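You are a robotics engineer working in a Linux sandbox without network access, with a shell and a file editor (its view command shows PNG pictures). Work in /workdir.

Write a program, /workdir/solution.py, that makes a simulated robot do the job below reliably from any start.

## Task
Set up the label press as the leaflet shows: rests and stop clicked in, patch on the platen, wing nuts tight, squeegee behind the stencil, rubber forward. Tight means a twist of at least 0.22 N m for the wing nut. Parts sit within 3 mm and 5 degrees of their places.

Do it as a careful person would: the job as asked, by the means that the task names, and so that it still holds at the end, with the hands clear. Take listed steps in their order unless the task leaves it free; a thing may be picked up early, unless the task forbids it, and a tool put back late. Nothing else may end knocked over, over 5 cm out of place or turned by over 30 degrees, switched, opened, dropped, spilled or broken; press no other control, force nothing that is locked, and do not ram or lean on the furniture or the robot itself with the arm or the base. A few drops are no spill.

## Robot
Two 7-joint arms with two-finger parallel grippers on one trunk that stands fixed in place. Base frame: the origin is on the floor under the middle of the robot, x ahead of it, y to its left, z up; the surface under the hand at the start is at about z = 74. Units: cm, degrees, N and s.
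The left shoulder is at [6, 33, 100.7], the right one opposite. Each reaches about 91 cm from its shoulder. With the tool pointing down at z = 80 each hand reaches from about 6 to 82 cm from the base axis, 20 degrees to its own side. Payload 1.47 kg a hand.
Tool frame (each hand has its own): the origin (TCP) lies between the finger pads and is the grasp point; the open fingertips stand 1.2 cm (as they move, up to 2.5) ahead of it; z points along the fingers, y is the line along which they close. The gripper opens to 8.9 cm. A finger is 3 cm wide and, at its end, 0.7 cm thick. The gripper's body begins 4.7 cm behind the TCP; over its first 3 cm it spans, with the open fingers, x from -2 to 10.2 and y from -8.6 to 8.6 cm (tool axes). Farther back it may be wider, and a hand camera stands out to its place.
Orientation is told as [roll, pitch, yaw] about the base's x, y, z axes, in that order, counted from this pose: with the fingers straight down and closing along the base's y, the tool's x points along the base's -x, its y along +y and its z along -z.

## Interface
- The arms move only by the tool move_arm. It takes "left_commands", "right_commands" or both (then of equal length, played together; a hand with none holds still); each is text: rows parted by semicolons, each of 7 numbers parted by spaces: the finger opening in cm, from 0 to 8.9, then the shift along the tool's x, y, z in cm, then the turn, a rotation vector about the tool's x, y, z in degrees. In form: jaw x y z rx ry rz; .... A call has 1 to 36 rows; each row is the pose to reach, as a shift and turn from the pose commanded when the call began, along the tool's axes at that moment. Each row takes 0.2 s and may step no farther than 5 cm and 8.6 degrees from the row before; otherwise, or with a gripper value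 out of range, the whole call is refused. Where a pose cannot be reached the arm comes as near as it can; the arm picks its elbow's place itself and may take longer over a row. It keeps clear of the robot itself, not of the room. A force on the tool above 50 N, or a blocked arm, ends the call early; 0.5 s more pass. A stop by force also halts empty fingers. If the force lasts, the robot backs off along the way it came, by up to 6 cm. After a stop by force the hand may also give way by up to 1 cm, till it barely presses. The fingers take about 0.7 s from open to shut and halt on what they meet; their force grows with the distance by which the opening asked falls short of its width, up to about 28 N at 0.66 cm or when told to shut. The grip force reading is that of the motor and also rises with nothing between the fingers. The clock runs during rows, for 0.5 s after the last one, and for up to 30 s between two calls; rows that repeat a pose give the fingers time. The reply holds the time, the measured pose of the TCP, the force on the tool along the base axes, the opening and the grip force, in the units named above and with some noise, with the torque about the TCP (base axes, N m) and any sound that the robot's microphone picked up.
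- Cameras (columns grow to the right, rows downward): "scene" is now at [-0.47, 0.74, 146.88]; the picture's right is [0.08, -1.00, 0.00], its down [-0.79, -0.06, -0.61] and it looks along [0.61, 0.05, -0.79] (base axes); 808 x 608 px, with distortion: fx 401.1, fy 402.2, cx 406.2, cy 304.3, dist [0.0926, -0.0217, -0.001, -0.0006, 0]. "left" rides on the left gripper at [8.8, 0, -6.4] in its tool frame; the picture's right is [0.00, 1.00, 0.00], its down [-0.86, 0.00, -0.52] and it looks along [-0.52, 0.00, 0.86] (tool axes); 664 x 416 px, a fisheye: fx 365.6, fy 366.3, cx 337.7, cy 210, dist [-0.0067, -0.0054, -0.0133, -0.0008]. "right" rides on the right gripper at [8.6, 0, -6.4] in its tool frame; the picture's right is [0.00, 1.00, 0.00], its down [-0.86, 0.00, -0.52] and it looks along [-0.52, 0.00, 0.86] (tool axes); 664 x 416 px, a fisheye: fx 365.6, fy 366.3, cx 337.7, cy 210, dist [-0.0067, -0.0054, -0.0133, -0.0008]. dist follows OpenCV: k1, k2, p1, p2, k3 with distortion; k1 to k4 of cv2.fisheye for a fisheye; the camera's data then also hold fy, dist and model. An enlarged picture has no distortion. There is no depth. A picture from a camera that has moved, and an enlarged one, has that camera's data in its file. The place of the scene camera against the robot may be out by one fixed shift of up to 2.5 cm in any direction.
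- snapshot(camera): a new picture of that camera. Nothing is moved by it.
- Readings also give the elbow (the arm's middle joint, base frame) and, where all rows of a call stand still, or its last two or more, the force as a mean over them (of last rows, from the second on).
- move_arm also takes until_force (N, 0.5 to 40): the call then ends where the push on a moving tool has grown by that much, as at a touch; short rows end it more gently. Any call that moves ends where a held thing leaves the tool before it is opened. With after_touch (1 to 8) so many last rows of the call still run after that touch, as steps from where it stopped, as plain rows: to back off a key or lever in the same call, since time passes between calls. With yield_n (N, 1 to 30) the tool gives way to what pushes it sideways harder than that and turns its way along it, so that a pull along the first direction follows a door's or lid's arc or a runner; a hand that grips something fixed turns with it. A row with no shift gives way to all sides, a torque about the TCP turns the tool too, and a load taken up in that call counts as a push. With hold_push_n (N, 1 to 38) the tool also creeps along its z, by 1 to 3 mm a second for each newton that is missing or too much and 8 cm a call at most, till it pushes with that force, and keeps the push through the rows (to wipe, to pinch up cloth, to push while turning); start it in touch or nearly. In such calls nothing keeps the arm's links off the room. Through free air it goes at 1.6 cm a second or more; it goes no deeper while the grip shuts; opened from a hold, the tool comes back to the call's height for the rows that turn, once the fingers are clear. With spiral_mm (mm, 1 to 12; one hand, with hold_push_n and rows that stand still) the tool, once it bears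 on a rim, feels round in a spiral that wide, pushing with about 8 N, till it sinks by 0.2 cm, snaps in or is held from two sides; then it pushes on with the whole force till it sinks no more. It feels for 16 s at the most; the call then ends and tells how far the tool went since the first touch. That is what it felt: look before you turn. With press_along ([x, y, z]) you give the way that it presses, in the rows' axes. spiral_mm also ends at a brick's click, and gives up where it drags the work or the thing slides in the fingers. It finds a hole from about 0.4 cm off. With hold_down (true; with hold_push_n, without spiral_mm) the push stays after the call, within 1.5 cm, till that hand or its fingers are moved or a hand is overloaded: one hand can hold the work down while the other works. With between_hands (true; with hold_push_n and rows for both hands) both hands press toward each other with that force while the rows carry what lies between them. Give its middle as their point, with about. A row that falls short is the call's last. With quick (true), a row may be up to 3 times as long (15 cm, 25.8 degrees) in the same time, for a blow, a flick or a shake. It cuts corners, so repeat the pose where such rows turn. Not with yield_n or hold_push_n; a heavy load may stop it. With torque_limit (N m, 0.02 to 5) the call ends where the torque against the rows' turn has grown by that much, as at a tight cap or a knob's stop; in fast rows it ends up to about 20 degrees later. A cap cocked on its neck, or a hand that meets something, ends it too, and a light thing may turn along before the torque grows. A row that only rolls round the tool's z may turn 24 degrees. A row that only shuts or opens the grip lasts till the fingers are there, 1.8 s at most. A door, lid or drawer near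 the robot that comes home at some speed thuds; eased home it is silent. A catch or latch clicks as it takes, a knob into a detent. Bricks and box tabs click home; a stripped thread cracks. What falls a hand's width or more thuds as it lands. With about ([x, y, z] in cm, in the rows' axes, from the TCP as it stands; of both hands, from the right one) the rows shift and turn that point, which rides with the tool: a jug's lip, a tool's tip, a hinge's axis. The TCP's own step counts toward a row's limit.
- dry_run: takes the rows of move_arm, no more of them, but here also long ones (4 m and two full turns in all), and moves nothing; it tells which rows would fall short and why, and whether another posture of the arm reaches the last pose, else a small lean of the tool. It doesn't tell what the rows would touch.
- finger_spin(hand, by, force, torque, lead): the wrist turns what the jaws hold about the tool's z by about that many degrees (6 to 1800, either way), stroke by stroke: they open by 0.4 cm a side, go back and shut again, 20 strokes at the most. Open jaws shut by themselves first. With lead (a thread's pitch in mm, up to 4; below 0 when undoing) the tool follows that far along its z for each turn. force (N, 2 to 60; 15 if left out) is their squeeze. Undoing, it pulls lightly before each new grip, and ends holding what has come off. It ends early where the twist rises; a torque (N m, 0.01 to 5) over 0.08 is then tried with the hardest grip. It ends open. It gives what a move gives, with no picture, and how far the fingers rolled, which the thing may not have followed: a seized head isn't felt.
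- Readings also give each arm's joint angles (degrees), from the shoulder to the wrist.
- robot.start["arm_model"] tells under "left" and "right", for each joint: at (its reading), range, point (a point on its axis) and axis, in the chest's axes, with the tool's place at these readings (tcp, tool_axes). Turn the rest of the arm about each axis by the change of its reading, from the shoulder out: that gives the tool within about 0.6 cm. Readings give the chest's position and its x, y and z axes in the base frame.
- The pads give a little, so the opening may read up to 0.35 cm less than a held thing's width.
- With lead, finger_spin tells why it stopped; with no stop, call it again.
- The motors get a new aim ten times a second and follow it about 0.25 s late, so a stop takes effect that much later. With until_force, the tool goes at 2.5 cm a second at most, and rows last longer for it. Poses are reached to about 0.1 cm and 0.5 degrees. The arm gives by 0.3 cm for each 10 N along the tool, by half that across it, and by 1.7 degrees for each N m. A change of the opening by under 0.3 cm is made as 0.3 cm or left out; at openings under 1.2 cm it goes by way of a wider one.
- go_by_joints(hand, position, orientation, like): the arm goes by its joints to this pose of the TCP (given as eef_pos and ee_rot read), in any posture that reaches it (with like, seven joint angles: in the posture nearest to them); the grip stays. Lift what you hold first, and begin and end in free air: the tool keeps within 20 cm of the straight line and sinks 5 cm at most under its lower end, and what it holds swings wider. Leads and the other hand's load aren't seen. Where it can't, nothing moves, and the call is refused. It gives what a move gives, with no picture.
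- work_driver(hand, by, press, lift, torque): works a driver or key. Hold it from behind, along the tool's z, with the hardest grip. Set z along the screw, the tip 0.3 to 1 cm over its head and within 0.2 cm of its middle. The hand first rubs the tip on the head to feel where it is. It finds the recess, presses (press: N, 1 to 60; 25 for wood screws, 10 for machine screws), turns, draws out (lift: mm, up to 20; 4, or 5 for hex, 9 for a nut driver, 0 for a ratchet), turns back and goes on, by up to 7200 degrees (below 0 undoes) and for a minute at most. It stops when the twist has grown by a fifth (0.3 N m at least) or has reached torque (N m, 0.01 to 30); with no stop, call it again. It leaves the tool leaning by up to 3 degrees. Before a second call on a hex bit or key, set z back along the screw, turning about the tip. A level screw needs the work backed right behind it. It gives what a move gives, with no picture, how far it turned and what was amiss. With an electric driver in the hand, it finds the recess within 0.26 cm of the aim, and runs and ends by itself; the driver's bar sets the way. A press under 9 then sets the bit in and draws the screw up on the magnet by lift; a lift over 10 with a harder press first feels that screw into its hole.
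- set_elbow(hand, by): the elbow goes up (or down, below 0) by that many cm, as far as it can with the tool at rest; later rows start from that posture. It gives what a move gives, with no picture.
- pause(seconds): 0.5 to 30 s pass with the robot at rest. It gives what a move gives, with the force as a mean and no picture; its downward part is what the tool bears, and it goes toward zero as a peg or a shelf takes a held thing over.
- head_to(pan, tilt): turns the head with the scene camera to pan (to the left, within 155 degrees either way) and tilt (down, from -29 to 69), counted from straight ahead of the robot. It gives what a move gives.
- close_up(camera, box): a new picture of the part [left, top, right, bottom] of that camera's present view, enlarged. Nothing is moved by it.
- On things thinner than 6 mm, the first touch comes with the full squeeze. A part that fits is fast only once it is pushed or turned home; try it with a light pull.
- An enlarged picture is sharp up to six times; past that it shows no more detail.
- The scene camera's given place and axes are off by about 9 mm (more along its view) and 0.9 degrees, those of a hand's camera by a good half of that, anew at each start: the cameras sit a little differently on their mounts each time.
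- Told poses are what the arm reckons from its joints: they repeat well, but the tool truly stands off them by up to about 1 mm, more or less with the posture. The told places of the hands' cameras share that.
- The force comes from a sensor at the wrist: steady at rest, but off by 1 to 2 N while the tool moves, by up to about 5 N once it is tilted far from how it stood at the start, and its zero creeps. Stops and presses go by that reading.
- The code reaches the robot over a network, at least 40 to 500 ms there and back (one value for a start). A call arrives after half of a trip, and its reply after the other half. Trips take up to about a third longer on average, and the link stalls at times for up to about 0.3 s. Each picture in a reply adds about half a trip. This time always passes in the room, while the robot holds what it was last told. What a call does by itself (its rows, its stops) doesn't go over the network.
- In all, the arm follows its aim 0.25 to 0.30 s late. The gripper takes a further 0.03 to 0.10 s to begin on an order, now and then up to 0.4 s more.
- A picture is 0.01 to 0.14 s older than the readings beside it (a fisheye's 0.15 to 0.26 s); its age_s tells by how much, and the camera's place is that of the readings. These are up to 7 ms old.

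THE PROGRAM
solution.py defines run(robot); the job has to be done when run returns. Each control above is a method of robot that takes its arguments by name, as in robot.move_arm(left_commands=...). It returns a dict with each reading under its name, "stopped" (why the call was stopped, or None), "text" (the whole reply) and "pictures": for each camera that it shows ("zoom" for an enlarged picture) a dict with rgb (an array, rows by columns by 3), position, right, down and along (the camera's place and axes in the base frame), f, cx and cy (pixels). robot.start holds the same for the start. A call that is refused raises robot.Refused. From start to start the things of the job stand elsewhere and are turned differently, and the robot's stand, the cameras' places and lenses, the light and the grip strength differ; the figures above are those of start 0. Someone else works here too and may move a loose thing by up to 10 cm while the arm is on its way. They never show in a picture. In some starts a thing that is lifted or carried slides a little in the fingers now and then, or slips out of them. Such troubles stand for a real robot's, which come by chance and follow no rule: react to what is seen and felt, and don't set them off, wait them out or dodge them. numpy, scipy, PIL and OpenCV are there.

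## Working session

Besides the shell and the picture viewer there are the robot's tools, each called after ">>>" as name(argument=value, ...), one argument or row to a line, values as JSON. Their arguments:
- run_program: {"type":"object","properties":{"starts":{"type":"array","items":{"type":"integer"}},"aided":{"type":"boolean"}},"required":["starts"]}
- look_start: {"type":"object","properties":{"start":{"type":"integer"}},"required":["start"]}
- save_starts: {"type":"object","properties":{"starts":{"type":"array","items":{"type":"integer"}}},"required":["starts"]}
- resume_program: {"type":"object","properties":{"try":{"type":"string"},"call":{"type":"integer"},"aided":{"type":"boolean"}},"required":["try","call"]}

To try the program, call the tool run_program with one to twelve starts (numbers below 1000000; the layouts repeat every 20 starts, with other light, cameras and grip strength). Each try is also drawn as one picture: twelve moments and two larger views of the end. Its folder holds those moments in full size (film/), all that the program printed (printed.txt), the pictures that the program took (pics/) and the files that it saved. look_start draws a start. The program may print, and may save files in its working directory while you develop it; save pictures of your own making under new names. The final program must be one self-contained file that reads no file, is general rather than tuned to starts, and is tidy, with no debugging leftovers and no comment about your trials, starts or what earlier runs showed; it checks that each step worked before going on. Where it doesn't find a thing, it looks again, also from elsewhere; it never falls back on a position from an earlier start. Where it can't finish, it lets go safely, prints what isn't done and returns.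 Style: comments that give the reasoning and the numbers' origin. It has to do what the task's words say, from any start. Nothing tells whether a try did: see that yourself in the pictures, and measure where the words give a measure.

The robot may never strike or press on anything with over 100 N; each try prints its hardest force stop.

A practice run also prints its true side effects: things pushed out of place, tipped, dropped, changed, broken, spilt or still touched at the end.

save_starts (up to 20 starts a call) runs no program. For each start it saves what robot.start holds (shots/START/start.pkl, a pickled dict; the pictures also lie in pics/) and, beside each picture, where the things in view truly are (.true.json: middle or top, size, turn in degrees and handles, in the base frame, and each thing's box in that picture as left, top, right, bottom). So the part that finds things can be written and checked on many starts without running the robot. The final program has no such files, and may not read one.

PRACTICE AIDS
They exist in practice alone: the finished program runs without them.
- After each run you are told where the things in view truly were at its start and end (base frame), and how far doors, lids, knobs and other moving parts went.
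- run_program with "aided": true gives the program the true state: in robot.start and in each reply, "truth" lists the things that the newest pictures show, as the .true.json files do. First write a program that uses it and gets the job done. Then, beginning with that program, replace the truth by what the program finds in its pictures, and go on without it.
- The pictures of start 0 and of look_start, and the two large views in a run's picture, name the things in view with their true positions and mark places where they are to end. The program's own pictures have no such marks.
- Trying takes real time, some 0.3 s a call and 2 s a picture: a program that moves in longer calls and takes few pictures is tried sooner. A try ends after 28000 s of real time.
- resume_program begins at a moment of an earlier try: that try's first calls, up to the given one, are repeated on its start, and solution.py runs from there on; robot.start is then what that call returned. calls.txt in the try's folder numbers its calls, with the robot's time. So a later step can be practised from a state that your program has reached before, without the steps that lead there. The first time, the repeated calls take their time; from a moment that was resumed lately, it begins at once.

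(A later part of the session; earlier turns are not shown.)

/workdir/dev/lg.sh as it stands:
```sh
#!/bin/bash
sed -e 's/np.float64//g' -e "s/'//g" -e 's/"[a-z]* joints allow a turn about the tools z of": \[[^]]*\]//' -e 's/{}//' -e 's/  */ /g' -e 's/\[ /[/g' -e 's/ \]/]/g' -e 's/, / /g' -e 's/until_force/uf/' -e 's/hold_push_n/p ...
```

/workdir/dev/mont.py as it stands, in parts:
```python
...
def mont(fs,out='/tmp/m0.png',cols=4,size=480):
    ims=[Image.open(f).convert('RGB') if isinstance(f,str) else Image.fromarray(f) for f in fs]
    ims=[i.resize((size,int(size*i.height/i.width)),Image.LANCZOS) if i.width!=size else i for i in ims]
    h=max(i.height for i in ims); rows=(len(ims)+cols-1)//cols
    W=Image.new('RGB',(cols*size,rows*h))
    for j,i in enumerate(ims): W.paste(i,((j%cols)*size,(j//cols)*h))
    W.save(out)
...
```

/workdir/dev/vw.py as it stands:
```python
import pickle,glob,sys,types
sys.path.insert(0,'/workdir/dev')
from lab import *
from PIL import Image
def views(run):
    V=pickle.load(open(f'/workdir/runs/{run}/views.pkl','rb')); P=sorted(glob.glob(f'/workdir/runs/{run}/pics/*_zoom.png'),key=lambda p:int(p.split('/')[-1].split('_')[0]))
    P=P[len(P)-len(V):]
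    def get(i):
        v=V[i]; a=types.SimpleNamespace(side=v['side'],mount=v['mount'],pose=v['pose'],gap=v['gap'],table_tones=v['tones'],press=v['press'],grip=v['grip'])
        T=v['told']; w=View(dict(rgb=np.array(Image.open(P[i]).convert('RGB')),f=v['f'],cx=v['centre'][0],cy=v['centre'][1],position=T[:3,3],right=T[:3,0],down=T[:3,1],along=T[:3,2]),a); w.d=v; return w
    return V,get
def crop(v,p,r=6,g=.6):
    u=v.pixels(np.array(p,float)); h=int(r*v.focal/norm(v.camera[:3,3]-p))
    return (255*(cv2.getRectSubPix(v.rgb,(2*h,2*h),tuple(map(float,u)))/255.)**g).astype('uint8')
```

```bash
cd /workdir; dev/lg.sh 013_start18 | grep -vE "go_b|8.900|picture" | sed -e 's/jaw \[[0-9.]*\]//' -e 's/; the commanded pose is now the measured one//' | awk '/nut z/{n++} /PICK/{n=0} !(n>1&&n<9&&/^ #/)' | cut -c1-200 | head -150
```

```text
 finds nut [(0.74 -15.6 -21.3 1.2 up) (0.4 -15.3 -21.3 0.9 side) (0.36 -16.0 -20.9 0.9 side)] vs truth [-0.04 0.01 0.12] tilt 0
PICK nut right cost 0 width 4.16 [-15.63 -21.27 1.16]
 confirm nut [0.01 -0.02 0. 0. 0. -0.06] vs truth [-0.05 0.02 0.12] tilt 0 score 0.81
 #562 941s r 2  [-15.65 -21.3 9.13] [0.2 -0.1 161.9] F [0.4 -0.7 -0.3] M [0.09 0.07 0.01] gap 5.61
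 #563 942s r 4  [-15.66 -21.29 6.2] [0.2 -0.1 161.9] F [0.4 -0.8 0] M [0.1 0.08 0.02] gap 5.57
 #564 945s r 11  {uf: 4} [-15.62 -21.26 3.16] [0.2 -0.1 161.9] F [0.3 -0.7 0] M [0.1 0.06 0.01] gap 5.57
 #565 946s r 2  [-15.62 -21.26 3.16] [0.2 -0.1 161.9] F [0.5 -0.6 -0.1] M [0.08 0.08 0.01] gap 3.41
TROUBLE the fingers shut to 3.41 cm where the nut was
 #566 948s r 2  [-15.62 -21.26 3.16] [0.2 -0.1 161.9] F [0.4 -0.7 -0.1] M [0.1 0.07 0.01] gap 3.96
 #567 950s r 7  [-15.62 -21.29 9.25] [0.2 0 161.9] F [0.4 -0.7 -0.1] M [0.09 0.08 0] gap 4.0
 finds nut [(0.73 -21.8 -18.9 1.2 up) (0.34 -22.2 -18.9 0.9 side)] vs truth [-0.04 -0.05 0.12] tilt 0
PICK nut right cost 0 width 4.16 [-21.83 -18.93 1.16]
 confirm nut [0.01 0.02 0. 0. 0. 0.48] vs truth [-0.06 -0.06 0.12] tilt 0 score 0.82
 #584 981s r 2  [-21.75 -18.89 9.21] [-0.1 0 160.2] F [0.4 -0.7 -0.4] M [0.1 0.07 0.01] gap 5.57
 #585 983s r 4  [-21.81 -18.92 6.17] [-0.1 0 160.7] F [0.2 -0.7 0.1] M [0.1 0.04 0.01] gap 5.57
 #586 986s r 11  {uf: 4} [-21.79 -18.93 3.16] [-0.1 0 160.7] F [0.6 -0.6 0.1] M [0.08 0.11 0.01] gap 5.57
 #587 987s r 2  [-21.8 -18.94 3.17] [-0.1 0 160.7] F [0.5 -0.5 0.1] M [0.08 0.09 0.01] gap 4.16
 #590 991s r 6  [-21.84 -18.98 4.65] [-0.1 0 160.7] F [0.4 -0.5 -0.5] M [0.06 0.07 0.01] gap 4.16
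 #591 992s r 5  [-21.81 -18.93 9.26] [-0.1 0 160.7] F [0 -0.5 -0.4] M [0.07 0.02 0.01] gap 4.16
 inhand (0.78 -0.09 0.07 0.09)
 #592 997s r 20  [-11.42 -11.22 17.09] [0 0.1 -84.0] F [0.3 -0.5 -0.2] M [0.06 0.05 0.01] gap 4.16
 #593 1001s r 14  [-3.93 -5.58 15.26] [-0.2 0.1 6.0] F [0.3 -0.8 -0.5] M [0.09 0.06 0.01] gap 4.16
 #594 1002s r 1  [-3.87 -5.51 13.72] [-0.1 -0.1 5.9] F [0.4 -0.6 -0.6] M [0.08 0.07 0.01] gap 4.16
 watch nut fits [0.79 0.79 0.79 0.44 0.39] first (0.08 -0.08 0.12) vs truth [0.04 0.06 0.14] tilt 0
 press [0.04 -0. 0. 0. 0. -0.09] abs [54.53 4.97 74.06]
 #597 1005s r 2  [-3.8 -5.55 12.16] [-0.1 0 5.9] F [0.2 -0.4 -0.1] M [0.06 0.04 0.02] gap 4.16
 #598 1006s r 1  [-3.94 -5.53 12.16] [-0.1 0 5.9] F [0.1 -0.5 -0.6] M [0.07 0.02 0.01] gap 4.16
 #599 1008s r 11  {uf: 4} [-3.9 -5.46 11.03] [-0.1 0 5.9] F [0.1 -0.3 0.2] M [0.09 0 0.03] gap 4.16 STOP row 10 touch
 lower left 0.07
 #600 1012s r 13  {push: 4 tl: 0.15} [-3.91 -5.47 10.98] [-0.1 -0.1 -139.1] F [-0.9 -1.4 3.2] M [0.06 0.09 0.05] gap 4.16
 #601 1015s r 13  {push: 4 tl: 0.15} [-3.91 -5.47 10.9] [-0.1 -0.1 75.7] F [-1.1 -1.2 3.2] M [0.03 0.12 0.04] gap 4.16
 #602 1017s r 10  {uf: 7} [-3.91 -5.47 10.9] [-0.1 -0.1 75.8] F [0.2 -0.5 -1.0] M [0.06 0.06 -0.02] gap 4.16 STOP row 8 touch
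 #603 1019s r 2  [-3.91 -5.46 10.9] [-0.1 -0.1 75.8] F [0.1 -0.6 -0.3] M [0.07 0.03 0.01] gap 5.37
 #604 1021s r 8  [-3.88 -5.47 10.91] [-0.1 -0.3 -104.0] F [0.4 -0.6 -0.4] M [0.07 0.07 0.01] gap 5.37
 #605 1022s r 2  [-3.9 -5.47 10.95] [-0.1 -0.3 -103.9] F [0.1 -0.6 -0.3] M [0.09 0.04 0.01] gap 4.16
 #606 1028s r 12  {tl: 0.08} [-3.91 -5.47 10.88] [0 0 75.9] F [0 -1.1 -0.3] M [0.09 0.05 0.02] gap 4.16
nut z 7.68 p 320
 #607 1029s r 2  [-3.91 -5.47 10.88] [0 0 75.9] F [0.1 -0.7 -0.5] M [0.09 0.03 0.01] gap 5.37
 #608 1031s r 8  [-3.94 -5.43 10.89] [0.1 0 -103.8] F [0.4 -0.9 -0.7] M [0.12 0.06 0.01] gap 5.37
 #609 1033s r 2  [-3.9 -5.43 10.89] [0.1 0 -103.9] F [0.4 -0.8 -0.3] M [0.08 0.04 0.02] gap 4.16
 #610 1036s r 12  {tl: 0.08} [-3.93 -5.52 10.83] [0.1 0 76.1] F [-0.3 -0.6 -0.4] M [0.07 0.06 0.02] gap 4.16
nut z 7.62 p 320
nut z 7.55 p 320
nut z 7.49 p 320
nut z 7.43 p 320
nut z 7.36 p 320
nut z 7.30 p 320
nut z 7.24 p 320
nut z 7.18 p 320
 #639 1116s r 2  [-3.89 -5.44 10.35] [0.1 0 76.3] F [0.3 -0.7 -0.2] M [0.1 0.06 0.02] gap 5.37
 #640 1118s r 8  [-3.94 -5.47 10.35] [0.1 -0.2 -103.5] F [0.3 -0.7 -0.1] M [0.09 0.05 0.02] gap 5.37
 #641 1120s r 2  [-3.92 -5.48 10.37] [0.2 -0.2 -103.5] F [0.5 -0.6 0] M [0.09 0.05 0.02] gap 4.2
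 #642 1131s r 31  {tl: 0.08} [-3.9 -5.43 10.3] [0.2 0 76.0] F [1.2 0.2 -2.5] M [0.08 0.04 -0.02] gap 4.2
nut z 7.11 p 320
 #643 1133s r 2  [-3.88 -5.42 10.3] [0.2 0 76.0] F [0.2 -0.4 -0.3] M [0.06 0.05 0.02] gap 5.37
 #644 1135s r 8  [-3.87 -5.42 10.39] [0.2 -0.2 -103.7] F [0.5 -0.4 -0.3] M [0.07 0.1 0.02] gap 5.37
 #645 1137s r 2  [-3.9 -5.41 10.39] [0.1 -0.2 -103.8] F [0.2 -0.6 -0.2] M [0.1 0.11 0.02] gap 4.2
 #646 1140s r 31  {tl: 0.08} [-3.87 -5.45 10.37] [0 -0.2 -168.5] F [0 -0.4 0.1] M [-0.03 0.03 -0.07] gap 4.2 STOP row 12 the torque grew by the amount asked
nut z 7.09 p 205
 #647 1141s r 3  [-3.87 -5.45 10.36] [0 -0.2 -170.8] F [0.5 -0.3 -0.2] M [0.09 0.05 0.16] gap 4.2
 #648 1142s r 3  [-3.87 -5.45 10.36] [0 -0.2 -173.8] F [0.2 -0.7 0.1] M [-0.04 0.03 0.1] gap 4.2
 #649 1144s r 3  [-3.87 -5.45 10.36] [0 -0.2 -176.7] F [-0.2 -0.7 0.2] M [0.01 0.02 0.21] gap 4.2
 #650 1145s r 3  [-3.87 -5.45 10.36] [0 -0.2 -179.7] F [0 -0.5 0.1] M [0.05 0 0.3] gap 4.2
 #651 1146s r 3  [-3.88 -5.45 10.35] [0 -0.1 177.5] F [0.2 -0.7 -0.2] M [0.07 0.02 0.27] gap 4.16
 #652 1148s r 3  [-3.88 -5.45 10.35] [0 -0.1 174.4] F [0.4 -0.8 -0.2] M [0.07 0.04 0.35] gap 4.16
 #653 1149s r 3  [-3.88 -5.46 10.34] [0 -0.1 171.2] F [0.3 -0.6 -0.1] M [0.06 0.05 0.38] gap 4.16
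 #654 1150s r 2  [-3.88 -5.46 10.34] [0 -0.1 170.7] F [0.1 -0.4 -0.2] M [0.06 0.02 0.01] gap 5.37
 #655 1152s r 4  [-3.9 -5.44 13.37] [0 -0.1 170.7] F [0.1 -0.4 -0.2] M [0.05 0.04 0] gap 5.37
vs truth [-0. 0.06 0.1] tilt 0 [([50.6 -0.5 82.2] 82.0) ([46.0 -26.0 75.1] -103.0)]
 #658 1155s r 4  [-3.86 -5.46 16.41] [0 -0.1 170.7] F [0.1 -0.3 0] M [0.04 0.03 0.01] gap 5.37
 finds nut [(0.77 -8.6 -31.0 1.2 up) (0.42 -8.2 -31.1 0.9 side)] vs truth [-0.08 -0.02 0.12] tilt 0
PICK nut right cost 0 width 4.16 [-8.56 -31. 1.16]
 confirm nut [-0. 0.01 0. 0. 0. 0.08] vs truth [-0.08 -0.03 0.12] tilt 0 score 0.81
 #674 1182s r 2  [-8.55 -30.99 9.22] [0 0 167.2] F [0 -0.5 0.1] M [0.07 0.02 0.02] gap 5.57
 #675 1184s r 4  [-8.55 -30.99 6.22] [0 -0.1 167.2] F [-0.2 -0.4 0.2] M [0.06 -0.02 0.01] gap 5.57
 #676 1187s r 11  {uf: 4} [-8.56 -31.01 3.22] [0 0 167.2] F [0.1 -0.4 0.1] M [0.06 0.03 0.01] gap 5.57
 #677 1188s r 2  [-8.57 -31. 3.23] [0 0 167.2] F [0 -0.4 0.1] M [0.06 0.02 0.01] gap 4.16
 #680 1192s r 6  [-8.62 -31.01 4.72] [-0.1 0 167.2] F [-0.1 -0.2 -0.3] M [0.03 -0.01 0] gap 4.16
 #681 1193s r 5  [-8.57 -31.01 9.29] [0 0 167.2] F [-0.1 -0.3 -0.3] M [0.05 0 0] gap 4.16
 inhand (0.75 -0.1 0.05 0.08)
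 #682 1198s r 20  [-1.75 -11.58 16.74] [-0.3 0.9 -76.2] F [-0.2 -0.3 -0.2] M [0.05 -0.02 0.01] gap 4.16
 #683 1202s r 14  [-4.11 5.5 15.19] [-0.1 -0.2 14.2] F [-0.2 -0.6 -0.5] M [0.08 -0.02 0.01] gap 4.16
 #685 1205s r 1  [-3.96 5.44 13.73] [0.2 0.1 14.3] F [-0.1 -0.7 -0.4] M [0.11 0 0.01] gap 4.16
 watch nut fits [0.76 0.77 0.76 0.43 0.33] first (0.13 -0.07 0.07) vs truth [0.01 0.03 0.03] tilt 1
 press [0.01 -0.01 0. 0. 0. -0.04] abs [54.5 4.97 74.06]
 #688 1208s r 2  [-3.94 5.47 12.25] [0.2 0.1 14.3] F [-0.4 -0.2 -0.4] M [0.04 -0.04 0.01] gap 4.16
 #689 1210s r 11  {uf: 4} [-3.86 5.53 11.07] [0.2 -0.1 14.3] F [2.4 1.2 0.3] M [0.08 -0.12 0.02] gap 4.16 STOP row 10 touch
 lower left 0.05
 #690 1214s r 13  {push: 4 tl: 0.15} [-3.97 5.47 10.99] [0 0.3 -130.8] F [-0.5 -1.3 4.7] M [0.03 -0.01 0.05] gap 4.16
 #691 1217s r 13  {push: 4 tl: 0.15} [-3.93 5.57 10.93] [-0.2 -0.4 84.1] F [2.3 1.7 2.3] M [0.14 -0.03 0.04] gap 4.16
 #692 1219s r 11  {uf: 7} [-3.92 5.57 10.93] [-0.2 -0.4 84.0] F [0.4 0.4 0.4] M [0.04 -0.06 -0.03] gap 4.16 STOP row 7 touch
 #693 1220s r 2  [-3.93 5.44 10.87] [0.2 0.3 84.0] F [-0.3 -0.3 -0.1] M [0.05 -0.04 0.01] gap 5.37
 #694 1223s r 8  [-3.97 5.42 10.8] [-0.2 0.1 -95.5] F [0.2 -0.3 0.1] M [0.05 0.02 0] gap 5.37
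 #695 1224s r 2  [-3.93 5.44 10.9] [-0.2 0.1 -95.7] F [0.2 -0.4 0.2] M [0.06 -0.02 0.01] gap 4.16
 #696 1229s r 13  {tl: 0.08} [-3.91 5.59 10.83] [0 -0.2 84.3] F [3.7 3.6 -0.1] M [0.12 -0.02 0.04] gap 4.16
nut z 7.65 p 320
 #697 1231s r 2  [-3.99 5.45 10.8] [0.4 0.4 84.7] F [-0.2 -0.3 -0.1] M [0.06 -0.03 0.01] gap 5.37
 #698 1234s r 8  [-3.97 5.46 10.81] [-0.1 -0.3 -95.4] F [-0.3 -0.3 0] M [0.03 -0.04 0.01] gap 5.37
 #699 1236s r 2  [-3.93 5.47 10.83] [-0.1 -0.3 -95.5] F [0.2 -0.3 -0.1] M [0.04 0 0.01] gap 4.16
 #700 1240s r 13  {tl: 0.08} [-3.9 5.59 10.78] [0.1 -0.2 84.3] F [1.6 2.4 0.1] M [0.1 -0.05 0.03] gap 4.16
nut z 7.58 p 320
nut z 7.52 p 320
nut z 7.46 p 320
nut z 7.40 p 320
nut z 7.33 p 321
nut z 7.27 p 320
nut z 7.21 p 320
nut z 7.15 p 320
 #729 1315s r 2  [-3.97 5.49 10.35] [0.1 0.2 84.5] F [-0.2 -0.6 0] M [0.09 -0.02 0.01] gap 5.37
 #730 1317s r 8  [-4.01 5.46 10.28] [-0.3 -0.3 -95.4] F [-0.5 -0.7 -0.2] M [0.1 -0.05 0] gap 5.37
 #731 1319s r 2  [-3.94 5.48 10.35] [-0.1 -0.2 -95.7] F [-0.1 -0.9 0.2] M [0.1 -0.05 0.04] gap 4.2
 #732 1328s r 31  {tl: 0.08} [-3.92 5.6 10.29] [0.1 -0.1 84.3] F [2.2 2.6 0.1] M [0.12 -0.3 0.05] gap 4.2
nut z 7.08 p 320
 #733 1329s r 2  [-3.98 5.44 10.28] [0.1 -0.1 84.2] F [-0.4 -0.6 0.1] M [0.09 -0.05 0] gap 5.37
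 #734 1332s r 8  [-3.96 5.49 10.26] [-0.2 -0.3 -95.2] F [-0.2 -0.5 0.2] M [0.07 -0.02 0] gap 5.37
 #735 1333s r 2  [-3.92 5.46 10.28] [-0.2 -0.3 -95.5] F [-0.1 -0.7 0.1] M [0.1 -0.05 0.03] gap 4.2
 #736 1338s r 31  {tl: 0.08} [-4. 5.49 10.24] [-0.2 -0.2 -162.0] F [0.3 -0.5 0] M [0.37 0.02 -0.02] gap 4.2 STOP row 13 the torque grew by the amount asked
nut z 7.06 p 206
 #737 1339s r 3  [-4. 5.5 10.23] [-0.3 -0.2 -164.9] F [-1.0 -0.7 0.8] M [-0.16 -0.11 -0.07] gap 4.2
 #738 1340s r 3  [-4. 5.5 10.23] [-0.3 -0.2 -167.8] F [0 -0.6 -0.1] M [0.3 0.02 0.17] gap 4.2
 #739 1342s r 3  [-4.01 5.5 10.23] [-0.3 -0.2 -170.7] F [-0.3 -0.8 0.3] M [0.06 -0.04 0.01] gap 4.16
 #740 1343s r 3  [-4.01 5.51 10.23] [-0.3 -0.2 -173.7] F [-0.5 -0.8 -0.2] M [0.24 -0.06 0.17] gap 4.16
 #741 1344s r 3  [-4.02 5.51 10.23] [-0.3 -0.2 -176.5] F [-0.6 -0.5 0.2] M [-0.09 -0.05 0.25] gap 4.16
 #742 1346s r 3  [-4.03 5.51 10.23] [-0.3 -0.2 -179.6] F [-0.3 -1.0 0] M [0.16 -0.05 0.27] gap 4.16
 #743 1347s r 3  [-4.05 5.52 10.23] [-0.3 -0.2 177.6] F [0.2 -0.6 -0.1] M [0.09 -0.02 0.36] gap 4.16
 #744 1348s r 3  [-4.02 5.52 10.23] [-0.3 -0.2 174.4] F [0.5 0 -0.3] M [0.18 -0.06 0.38] gap 4.2
 #745 1350s r 3  [-4.03 5.53 10.23] [-0.3 -0.2 171.6] F [-1.2 -0.8 0.8] M [0.01 -0.02 0.33] gap 4.2
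 #746 1351s r 3  [-4.04 5.54 10.22] [-0.3 -0.2 168.5] F [-0.4 -0.7 -0.2] M [0.11 -0.07 0.21] gap 4.2
 #747 1352s r 3  [-4.01 5.55 10.24] [-0.1 -0.2 165.3] F [0.2 2.3 -0.1] M [0.02 -0.05 0.19] gap 4.16
 #748 1354s r 3  [-3.99 5.55 10.24] [-0.2 -0.3 162.2] F [-0.2 2.7 -0.1] M [0.22 -0.08 0.13] gap 4.16
 #749 1355s r 3  [-3.94 5.53 10.23] [0 -0.2 159.0] F [0.7 0.8 -0.3] M [0.23 -0.01 0.03] gap 4.11
 #750 1357s r 3  [-3.93 5.53 10.24] [0 -0.2 156.0] F [-0.1 -0.6 -0.1] M [0.16 -0.04 0.06] gap 4.05
 #751 1359s r 3  [-3.94 5.53 10.24] [0 -0.2 152.8] F [0.3 -0.1 -0.2] M [0.12 -0.07 0.01] gap 4.0
 #752 1360s r 3  [-3.94 5.53 10.24] [-0.1 -0.2 149.8] F [0.1 -0.5 -0.3] M [0.23 -0.08 -0.05] gap 3.92
 #753 1362s r 3  [-3.94 5.53 10.25] [-0.1 -0.2 146.9] F [-0.7 -1.1 -0.1] M [0.24 -0.06 -0.23] gap 3.85
 #754 1364s r 3  [-3.93 5.52 10.26] [-0.2 -0.3 143.7] F [-1.2 -1.5 0.6] M [0.1 -0.03 -0.18] gap 3.72
 #755 1366s r 3  [-3.97 5.54 10.26] [-0.3 -0.2 140.8] F [1.9 1.0 -0.4] M [-0.04 -0.02 -0.2] gap 3.61
 #756 1368s r 3  [-3.97 5.53 10.33] [-0.2 -0.3 137.6] F [-0.1 0.6 1.8] M [0.1 -0.01 -0.34] gap 3.48 STOP row 3 the held thing left the tool
 #757 1370s r 3  [-3.99 5.57 10.34] [0 -0.2 134.7] F [0 -0.3 -1.1] M [0.12 -0.05 -0.02] gap 3.37
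 #758 1371s r 3  [-3.94 5.49 10.36] [-0.1 -0.3 131.5] F [-0.2 -0.6 0] M [0.09 -0.04 0] gap 3.32
 #759 1372s r 3  [-3.91 5.57 10.35] [-0.1 -0.3 128.3] F [0 -1.0 -0.1] M [0.15 0 0] gap 3.32
 #760 1374s r 3  [-3.91 5.57 10.35] [-0.1 -0.3 125.7] F [-0.2 -0.5 -0.3] M [0.07 -0.03 0] gap 3.32
 #761 1375s r 3  [-3.94 5.58 10.33] [-0.1 -0.3 122.5] F [-0.1 -0.4 -0.1] M [0.07 -0.01 0.01] gap 3.32
 #762 1376s r 3  [-3.95 5.53 10.38] [-0.2 -0.4 119.5] F [-0.1 -0.6 -0.2] M [0.09 -0.01 0] gap 3.32
 #763 1378s r 3  [-3.94 5.52 10.38] [-0.2 -0.4 116.6] F [-0.2 -0.5 -0.3] M [0.08 -0.01 0.01] gap 3.32
 #764 1379s r 3  [-3.92 5.53 10.36] [-0.2 -0.4 113.5] F [-0.1 -0.7 -0.2] M [0.11 0 0.01] gap 3.32
 #765 1380s r 3  [-3.93 5.54 10.36] [-0.2 -0.4 110.8] F [-0.2 -0.6 -0.2] M [0.1 -0.02 -0.01] gap 3.32
 #766 1382s r 3  [-3.92 5.54 10.37] [-0.2 -0.4 107.7] F [-0.1 -0.5 -0.3] M [0.09 -0.02 0.01] gap 3.32
 #767 1383s r 3  [-3.92 5.55 10.28] [-0.2 -0.4 104.6] F [-0.1 -0.6 -0.3] M [0.09 -0.01 0.01] gap 3.32
```

```bash
cd /workdir; dev/lg.sh 013_start18 | grep -vE "go_b|8.900|picture" | sed -e 's/jaw \[[0-9.]*\]//' -e 's/; the commanded pose is now the measured one//' | awk '/finds squeegee/{p=1} p' | cut -c1-200; python - <<'E'
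import sys; sys.path.insert(0,'/workdir/dev')
from vw import *
V,get=views('013_start18')
mont([get(len(V)-1).rgb,get(len(V)-2).rgb,get([i for i,v in enumerate(V) if v['n']==657][0]).rgb],cols=3,size=520)
E
```

```text
 finds squeegee [(0.81 -21.5 -33.3 0.8 up)] vs truth [-0.1 -0.09 0.07] tilt 0
PICK squeegee right cost 0 width 4.2 [-21.48 -33.27 0.81]
 confirm squeegee [0. -0.08 0. 0. 0. 0.03] vs truth [-0.03 -0.13 0.07] tilt 0 score 0.59
 #800 1435s r 2  [-21.5 -33.31 9.18] [0 -0.1 149.0] F [-0.1 -0.8 -0.1] M [0.14 0 0] gap 5.61
 #801 1436s r 4  [-21.47 -33.29 6.1] [0 -0.1 149.0] F [-0.2 -0.6 -0.1] M [0.09 -0.01 0] gap 5.61
 #802 1440s r 11  {uf: 4} [-21.4 -33.29 3.15] [0 -0.1 149.0] F [-0.1 -0.8 0] M [0.12 -0.01 0] gap 5.61
 #803 1441s r 2  [-21.4 -33.29 3.17] [0 0 149.0] F [-0.1 -0.8 0] M [0.14 -0.03 0] gap 4.2
 #806 1444s r 6  [-21.45 -33.3 4.68] [0 -0.1 149.0] F [-0.1 -0.9 -0.5] M [0.15 0 0] gap 4.2
 #807 1446s r 5  [-21.38 -33.3 9.16] [0 -0.1 149.0] F [-0.1 -0.7 -0.6] M [0.11 0 0] gap 4.2
 inhand (0.77 -0.17 0.1 0.22)
 #808 1449s r 13  [-9.07 -0.03 15.22] [0 0.1 89.7] F [0.1 -0.8 -0.2] M [0.12 0.03 0] gap 4.2
 #810 1452s r 1  [-9.22 0.05 12.19] [-0.2 -0.4 89.9] F [-0.1 -0.7 -0.3] M [0.13 -0.01 0] gap 4.2
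 watch squeegee fits [0.79 0.79 0.79 0.66 0.58] first (-0.02 -0.03 0.02) vs truth [0.01 -0.05 0.02] tilt 0
 press [0.05 -0.04 0. 0. 0. -0.15] abs [54.55 4.93 74.06]
 #813 1455s r 2  [-9.18 -0.04 10.69] [-0.2 -0.4 89.9] F [-0.1 -0.6 -0.3] M [0.09 0 0.01] gap 4.2
 #814 1456s r 1  [-9.1 -0.02 10.78] [0.1 -0.4 89.6] F [-0.1 -0.7 -0.7] M [0.11 -0.01 0] gap 4.2
 #815 1460s r 20  {uf: 4} [-9.16 -0.01 7.85] [0.1 -0.3 89.6] F [-0.2 -0.5 -0.4] M [0.09 -0.01 0] gap 4.2
 #816 1462s r 4  {uf: 4} [-9.16 0.02 7.73] [0.1 -0.3 89.6] F [-0.3 -0.5 0.5] M [0.06 -0.04 0] gap 4.2 STOP row 3 touch
 lower left 0.12
 #817 1463s r 2  [-9.16 0.02 7.73] [0.1 -0.3 89.6] F [-0.1 -0.8 0.1] M [0.12 -0.01 0] gap 4.93
 #818 1465s r 6  [-9.19 0. 13.76] [0 -0.3 89.6] F [-0.2 -0.7 0] M [0.12 -0.02 0] gap 4.93
CHECK squeegee share 0.77 miss [-0.11 -0.01 -0.33] fit vs truth [-0.17 -0.05 0.01] tilt 0 goal vs truth [-0.05 -0.04 0.01] tilt 0
cpu 9
```

View /tmp/m0.png

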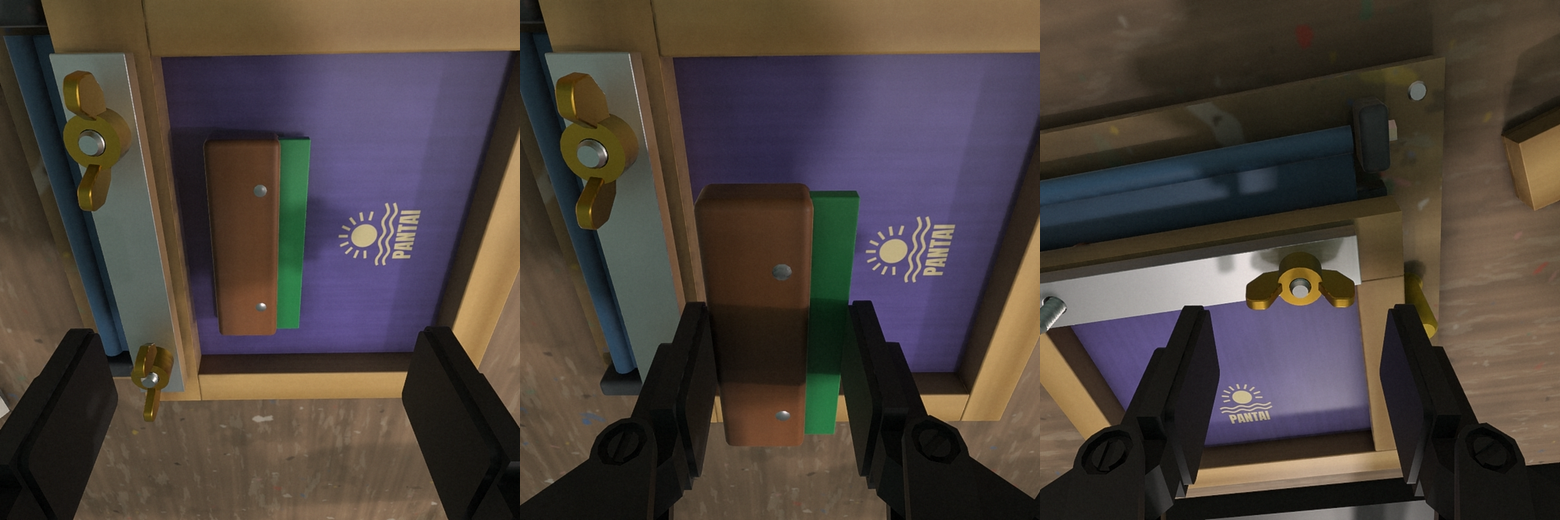

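```bash
cd /workdir; ls; wc -l src/*; cat dev/build.sh; cat dev/hooks.py; cat dev/x3.py; cat dev/state.py | head -50
```

```text
dev
pics
runs
shots
solution.py
src
start0
  142 src/a_geometry.py
   89 src/b_shapes.py
  156 src/c_vision.py
  198 src/d_finding.py
  172 src/e_arm.py
  119 src/f_bench.py
  181 src/g_survey.py
  158 src/h_plan.py
  210 src/i_handling.py
  163 src/j_steps.py
 1588 total
#!/bin/bash
# build.sh            -> final solution;  build.sh dev [extra.py] -> with logging hooks
cd /workdir
if [ "$1" = dev ]; then cat src/*.py $2 $3 dev/hooks.py > solution.py; else cat src/*.py > solution.py; fi
python -m pyflakes solution.py 2>/dev/null | head; python -c "import solution" && wc -l solution.py


# ===== dev hooks =====
import types, sys, pickle, time, traceback
np.set_printoptions(precision=2, suppress=True, linewidth=220)
_LOG = None; _N = [0]; _VIEWS = []; _TRUTH = {}; _B = [None]
_KIND={'white platen':'platen','black patch':'patch','orange spacer':'spacer','violet label screen':'screen','clamp bar':'bar','label squeegee':'squeegee','red screen rest':'rest','yellow side stop':'stop','wing nut':'nut','stop holder':'holder','patch rest':'patch rest'}
def log(*a):
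    print(*a, file=_LOG, flush=True)
def _rel(p):
    b=_B[0]
    return carry(inv(b.press), p) if b is not None and b.press is not None else p
class _Robot:
    def __init__(s, r): s._r=r; s.start=r.start; s.Refused=r.Refused
    def __getattr__(s, name):
        f=getattr(s._r, name)
        def g(**kw):
            _N[0]+=1
            try: r=f(**kw)
            except s.Refused as e: log('  #%d REFUSED'%_N[0], name, e); raise
            if name=='close_up':
                s.truth=r.get('truth',[]); return r
            side=kw.get('hand') or ('left' if 'left_commands' in kw else 'right' if 'right_commands' in kw else None)
            if side is None: return r
            opts={k:v for k,v in kw.items() if not k.endswith('commands') and k not in('hand','position','orientation','like')}
            rows=kw.get(side+'_commands','').split(';')
            extra={k:v for k,v in r.items() if not k.startswith(('left_','right_','chest','head')) and 'joints allow' not in k and not k.startswith('stopped') and k not in('stopped','text','time_s','pictures','truth') and v}
            odd=[l for l in r['text'].split('\n') if l.strip() and not any(l.startswith(k) for k in r) and l.strip() not in str(r['stopped'])]
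            if odd: extra['TEXT']=odd
            log('  #%d'%_N[0], '%.0fs'%r['time_s'], name[:4], side[0], len(rows), 'jaw',rows[0].split()[:1], opts or '', _rel(np.array(r[side+'_eef_pos'])), r[side+'_ee_rot'], 'F',r[side+'_contact_force'],'M',r[side+'_wrist_torque'],'gap',r[side+'_finger_gap'], 'q357',np.array(r[side+'_joint angles'])[[2,4,6]].round(), 'STOP '+str(r['stopped']) if r['stopped'] else '', extra or '')
            return r
        return g
_init=Bench.__init__
def _U(x):
    if isinstance(x,tuple) and x[0]=='A': return np.array(x[1])
    if isinstance(x,dict): return {k:_U(v) for k,v in x.items()}
    return [_U(v) for v in x] if isinstance(x,list) else x
def _i(s, robot):
    st=_U(globals().get('_STATE'))
    if st: robot.start={'arm_model':st['model'],'chest position':st['chest'],**robot.start}; _N[0]=st['call']
    pickle.dump({k:robot.start[k] for k in('arm_model','chest position')},open('start.pkl','wb'))
    _init(s, robot); _B[0]=s
    if st:
        for a in s.arms: d=st['arms'][a.side]; a.mount,a.table_tones,a.press=d['mount'],np.float32(d['tones']),d['press']; a.jaw=round(min(a.gap,OPEN),1)
        d=st['bench']; s.level,s.press,s.leaflet,s.plate_angle=d['level'],d['press'],d['leaflet'],d['plate']
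        for n,p,pl in d['things']: s.things.append(Thing(n,p)); s.things[-1].placed=pl
Bench.__init__=_i
_look=Arm.look
def _l(s, half=220):
    v=_look(s, half); v.n=_N[0]; v.truth=s.robot.truth; b=_B[0]
    _VIEWS.append(dict(n=v.n, side=s.side, pose=s.pose.copy(), gap=s.gap, mount=s.mount.copy(), tones=s.table_tones, press=s.press, truth=v.truth, told=v.told, f=v.focal, centre=v.centre, grip=s.grip if s.load else None, load=s.load.name if s.load else None,
        bench=dict(level=b.level, press=b.press, leaflet=b.leaflet, plate=b.plate_angle, things=[(t.name,t.pose.copy(),t.placed) for t in b.things])))
    pickle.dump(_VIEWS, open('views.pkl','wb')); log('  #%d picture'%v.n, s.side[0]); return v
Arm.look=_l
def _true(view, name, pose):
    c=carry(pose, SHAPES[name].middle); e=[e for e in view.truth if _KIND.get(e['name'])==name]
    if not e: return ''
    e=min(e, key=lambda e: norm(c-e['centre'])); return 'vs truth %s tilt %s'%(c-e['centre'], e['tilt'])
def _six(T): return np.r_[T[:3,3], turn_of(T)]
def _wrap(name, after=None, before=None):
    f=globals()[name]
    def g(*a, **k):
        x=before(*a, **k) if before else None
        r=f(*a, **k)
        if after: after(x, r, *a, **k)
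        return r
    globals()[name]=g
_wrap('finds', lambda x,r,b,views,name: log(' finds',name,[(round(float(s),2),*_rel(carry(T,SHAPES[name].middle)).round(1).tolist(),'up' if is_upright(T) else 'side') for s,T in r[:4]], _true(views[-1],name,r[0][1]) if r else ''))
_wrap('calibrate', lambda x,r,b,arm,v: log(' calib',arm.side,_six(arm.mount),_six(arm.press)))
_wrap('measure_plate', lambda x,r,b,v: log(' plate',b.plate_angle))
_wrap('confirm', lambda x,r,b,t,v: log(' confirm',t.name,_six(inv(x)@t.pose),_true(v,t.name,t.pose),'score %.2f'%(0.7*agreement([v],KINDS[t.name],t.pose,b.obstacles(t))+.3*settle([v],t.shape,t.pose,b.obstacles(t),.03)[1])), lambda b,t,v: t.pose.copy())
_F=[]
_wrap('fit_in_hand', lambda x,r,v,sh,g,o: _F.append((round(float(r[1]),2),*(carry(r[0],sh.middle)-carry(g,sh.middle)).round(2).tolist())))
def _pk(x,r,b,t,arm,g): log(' inhand',_F[-1]); _F.clear()
_wrap('pick',_pk)
def _wl(x,r,arm): log(' watch',arm.load.name,'fits',[f[0] for f in _F[-5:]],'first',_F[-5][1:],'APPLIED %s'%_six(inv(x)@arm.grip) if arm.grip is not x else '',_true(r,arm.load.name,r.hand@arm.grip)); _F.clear()
_wrap('watch_load',_wl,lambda arm: arm.grip)
_S=[None]
_wrap('settle',lambda x,r,*a: _S.__setitem__(0,r[1]))
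_cp=check_place
def check_place(b,arm,t):
    g=t.pose
    try: _cp(b,arm,t)
    finally:
        v=types.SimpleNamespace(truth=arm.robot.truth); log('CHECK',t.name,'share %.2f'%_S[0],'miss',_six(inv(g)@t.pose)[[0,1,5]],'fit',_true(v,t.name,t.pose),'goal',_true(v,t.name,g))
_wrap('measure_press', lambda x,r,b,arm,v: log(' press',_six(inv(x)@r),'abs',r[:3,3]), lambda b,arm,v: arm.press.copy())
_wrap('pick', None, lambda b,t,arm,g: log('PICK',t.name,arm.side,'cost',g.cost,'width',g.width,_rel(t.middle)))
_wrap('lower', lambda x,r,*a,**k: log(' lower left %.2f'%r))
_tinit=Trouble.__init__
def _ti(s,*a): _tinit(s,*a); log('TROUBLE',*a,_F or ''); _F.clear()
Trouble.__init__=_ti
_run=run
def run(robot):
    global _LOG
    _LOG=open('log.txt','w'); t=time.process_time()
    try: _run(_Robot(robot))
    except Exception: log(traceback.format_exc()); print(traceback.format_exc()[-300:])
    log('cpu %.0f'%(time.process_time()-t))


def tighten(bench,arm,nut,upto):
    for k in range(20):
        regrip(bench,arm,nut); p=progress_of(arm)
        h=nut.pose[2,3]-arm.press[2,3]
        st=roll(arm,WOUND_UP-p,15 if h>7.3 else 6,torque_limit=.08)
        nut.pose=shift(z=-PITCH*(progress_of(arm)-p)/360)@nut.pose; log('nut z %.2f p %.0f'%(nut.pose[2,3]-arm.press[2,3],progress_of(arm)))
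        if st: break
    if progress_of(arm)>240: regrip(bench,arm,nut)
    for k in range(40):
        arm.rows([(0,0,0,0,0,i) for i in (1,2,3)])
        if abs(arm.torque[2])>upto or arm.sounds: break
    arm.set_jaw(5.4); rise(arm,3); v=arm.look(200); log(_true(v,'nut',nut.pose),[(e['centre'],e['yaw']) for e in v.truth if e['name']=='wing nut']); rise(arm,3)
def retry(bench,f,*a):
    for k in range(3):
        try: return f(bench,*a)
        except Trouble:
            for arm in bench.arms: withdraw(bench,arm)
def run(robot):
    bench=Bench(robot)
    for stud,upto in zip(STUDS,(.35,1.5)):
        arm,nut=retry(bench,start_nut,stud); tighten(bench,arm,nut,upto)
    retry(bench,lay,'squeegee',(-9.2,0,4.45),[0],2.7)

_STATE={'call': 548, 'model': {'left': {'at': [50.71, -17.07, -12.58, 118.39, -3.77, 78.22, -140.58], 'range': [[-175.0, 175.0], [-116.0, 118.0], [-175.0, 175.0], [-3.0, 181.0], [-175.0, 175.0], [-95.0, 178.0], [-175.0, 175.0]], 'point': [[6.0, 33.0, 0.0], [6.0, 33.0, 0.0], [0.55, 39.66, 28.01], [4.54, 36.59, 29.51], [31.98, 14.69, 30.16], [31.98, 14.69, 30.16], [37.86, 9.85, 20.47]], 'axis': [[0.0, 0.0, -1.0], [0.7739, 0.6333, 0.0], [0.1859, -0.2272, -0.9559], [0.6235, 0.7792, -0.0639], [-0.7565, 0.622, 0.2023], [0.6352, 0.7724, 0.0004], [-0.0017, 0.0008, 1.0]], 'slides': [False, False, False, False, False, False, False], 'tcp': [37.89, 9.84, 5.49], 'tool_axes': [[-1.0, 0.0002, -0.0017], [0.0002, 1.0, -0.0008], [0.0017, -0.0008, -1.0]]}, 'right': {'at': [75.0, -42.13, -40.23, 119.38, -25.88, 94.66, -139.35], 'range': [[-175.0, 175.0], [-116.0, 118.0], [-175.0, 175.0], [-3.0, 181.0], [-175.0, 175.0], [-95.0, 178.0], [-175.0, 175.0]], 'point': [[6.0, -33.0, 0.0], [6.0, -33.0, 0.0], [0.91, -51.99, 21.73], [4.96, -49.99, 24.42], [32.62, -30.71, 34.19], [32.62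, -30.71, 34.19], [38.42, -25.77, 24.5]], 'axis': [[0.0, 0.0, 1.0], [-0.9659, 0.2589, 0.0], [-0.1737, -0.648, 0.7416], [-0.6134, 0.6603, 0.4333], [0.7565, 0.6488, 0.0824], [-0.6508, 0.7592, -0.002], [0.0022, -0.0007, -1.0]], 'slides': [False, False, False, False, False, False, False], 'tcp': [38.45, -25.78, 9.52], 'tool_axes': [[-1.0, 0.0007, -0.0022], [0.0007, 1.0, -0.0007], [0.0022, -0.0007, -1.0]]}}, 'chest': [0.0, -0.02, 100.7], 'arms': {'left': {'mount': ('A', [[0.9999835981139138, -0.004256887508842642, 0.0038317635480096986, -0.11480236200844124], [0.00421308721560341, 0.999926515165739, 0.011367240853191228, 0.06520366132138751], [-0.00387987103709845, -0.011350910854984303, 0.9999280491232845, -1.7182421588701913], [0.0, 0.0, 0.0, 1.0]]), 'tones': ('A', [4.364964962005615, 0.1507374495267868, 0.22199085354804993]), 'press': ('A', [[0.9999999664991808, -0.0002588467449410709, 0.0, 54.59053706256309], [0.00025884674494107077, 0.9999999664991808, 0.0, 4.9266629154413595], [0.0, 0.0, 1.0, 74.08279361849677], [0.0, 0.0, 0.0, 1.0]])}, 'right': {'mount': ('A', [[0.9999489618819788, -0.009249125312536494, -0.0040653797001000995, 0.0979052764945049], [0.009249464809661384, 0.9999572206912856, 6.47154890337152e-05, 0.38841352900924414], [0.0040646072242991335, -0.0001023147725509039, 0.9999917342157381, -0.18339915159213177], [0.0, 0.0, 0.0, 1.0]]), 'tones': ('A', [4.451768398284912, 0.1745876967906952, 0.22376510500907898]), 'press': ('A', [[0.9999999315528756, 0.0003699922214830272, 0.0, 54.493462102337666], [-0.00036999222148302737, 0.9999999315528756, 0.0, 4.974836397125529], [0.0, 0.0, 1.0, 74.06264627214237], [0.0, 0.0, 0.0, 1.0]])}}, 'bench': {'level': 74.07271994531956, 'press': ('A', [[0.9999999315528756, 0.0003699922214830272, 0.0, 54.493462102337666], [-0.00036999222148302737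, 0.9999999315528756, 0.0, 4.974836397125529], [0.0, 0.0, 1.0, 74.06264627214237], [0.0, 0.0, 0.0, 1.0]]), 'leaflet': ('A', [[0.9993099736243366, -0.03714265223334866, 0.0, 67.51392737095908], [0.03714265223334866, 0.9993099736243367, 0.0, 1.8778023988602874], [0.0, 0.0, 1.0, 74.06264627214237], [0.0, 0.0, 0.0, 1.0]]), 'plate': 0, 'things': [['squeegee', ('A', [[0.5154869377882577, -0.8568974366688729, 0.0, 32.969973212660605], [0.8568974366688729, 0.5154869377882577, 0.0, -28.240244904357606], [0.0, 0.0, 1.0, 74.07271994531956], [0.0, 0.0, 0.0, 1.0]]), False], ['nut', ('A', [[-0.9781476659575358, -0.20791138396399791, 0.0, 45.92735097018685], [0.2079113839639979, -0.9781476659575358, 0.0, -26.044082611954213], [0.0, 0.0, 1.0, 74.07271994531956], [0.0, 0.0, 0.0, 1.0]]), False], ['nut', ('A', [[-0.9515571569743891, -0.30747191255595646, 0.0, 38.83643883626011], [0.30747191255595646, -0.9515571569743891, 0.0, -16.29671716392956], [0.0, 0.0, 1.0, 74.07271994531956], [0.0, 0.0, 0.0, 1.0]]), False], ['holder', ('A', [[0.9486821163475193, -0.31623131110374203, 0.0, 53.07800131108053], [0.3162313111037421, 0.9486821163475193, 0.0, -19.312018261702132], [0.0, 0.0, 1.0, 74.07271994531956], [0.0, 0.0, 0.0, 1.0]]), False], ['stop', ('A', [[0.8662709282754185, -0.49957449777269936, 0.0, 44.89108345422006], [0.4995744977726993, 0.8662709282754184, 0.0, -5.998920065259406], [0.0, 0.0, 1.0, 74.66264627214237], [0.0, 0.0, 0.0, 1.0]]), True], ['rest', ('A', [[0.8662933543847443, -0.4995356084893526, 0.0, 33.715213337356275], [0.4995356084893526, 0.8662933543847443, 0.0, 11.954179922822387], [0.0, 0.0, 1.0, 74.66264627214237], [0.0, 0.0, 0.0, 1.0]]), True], ['rest', ('A', [[0.8661392487996364, -0.499802762786283, 0.0, 33.74596965668407], [0.499802762786283, 0.8661392487996364, 0.0, -1.997933424314052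], [0.0, 0.0, 1.0, 74.66264627214237], [0.0, 0.0, 0.0, 1.0]]), True], ['platen', ('A', [[0.9999996881144627, 0.000789791730363698, 0.0, 39.575894611444596], [-0.0007897917303636982, 0.9999996881144627, 0.0, 4.817850203319302], [0.0, 0.0, 1.0, 75.88279361849676], [0.0, 0.0, 0.0, 1.0]]), True], ['patch', ('A', [[-0.9999998815960532, 0.00048662909818383496, 0.0, 39.41700909356352], [-0.0004866290981838348, -0.9999998815960534, 0.0, 4.981892920847133], [0.0, 0.0, 1.0, 77.86264627214237], [0.0, 0.0, 0.0, 1.0]]), True], ['patch rest', ('A', [[0.9476569559502471, -0.3192902971264729, 0.0, 45.01425465961642], [0.3192902971264729, 0.9476569559502471, 0.0, -35.30750620150719], [0.0, 0.0, 1.0, 74.07271994531956], [0.0, 0.0, 0.0, 1.0]]), False], ['spacer', ('A', [[0.9999993417920068, -0.0011473515385775847, 0.0, 50.483809312193095], [0.0011473515385775845, 0.9999993417920068, 0.0, -0.64649179638282], [0.0, 0.0, 1.0, 77.56264627214237], [0.0, 0.0, 0.0, 1.0]]), True], ['spacer', ('A', [[0.8670108055748725, -0.4982893366473044, 0.0, 50.545377209469166], [0.4982893366473044, 0.8670108055748725, 0.0, 10.4552604679427], [0.0, 0.0, 1.0, 77.56264627214237], [0.0, 0.0, 0.0, 1.0]]), True], ['screen', ('A', [[0.9999997431130575, 0.0007167801749176912, 0.0, 42.704452138038135], [-0.0007167801749176913, 0.9999997431130574, 0.0, 4.877241006043405], [0.0, 0.0, 1.0, 78.38279361849676], [0.0, 0.0, 0.0, 1.0]]), True], ['bar', ('A', [[-0.9999988917928249, -0.0014887622784933577, 0.0, 50.532061380237685], [0.001488762278493358, -0.9999988917928249, 0.0, 5.0038453546244135], [0.0, 0.0, 1.0, 80.16264627214237], [0.0, 0.0, 0.0, 1.0]]), True]]}}
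```

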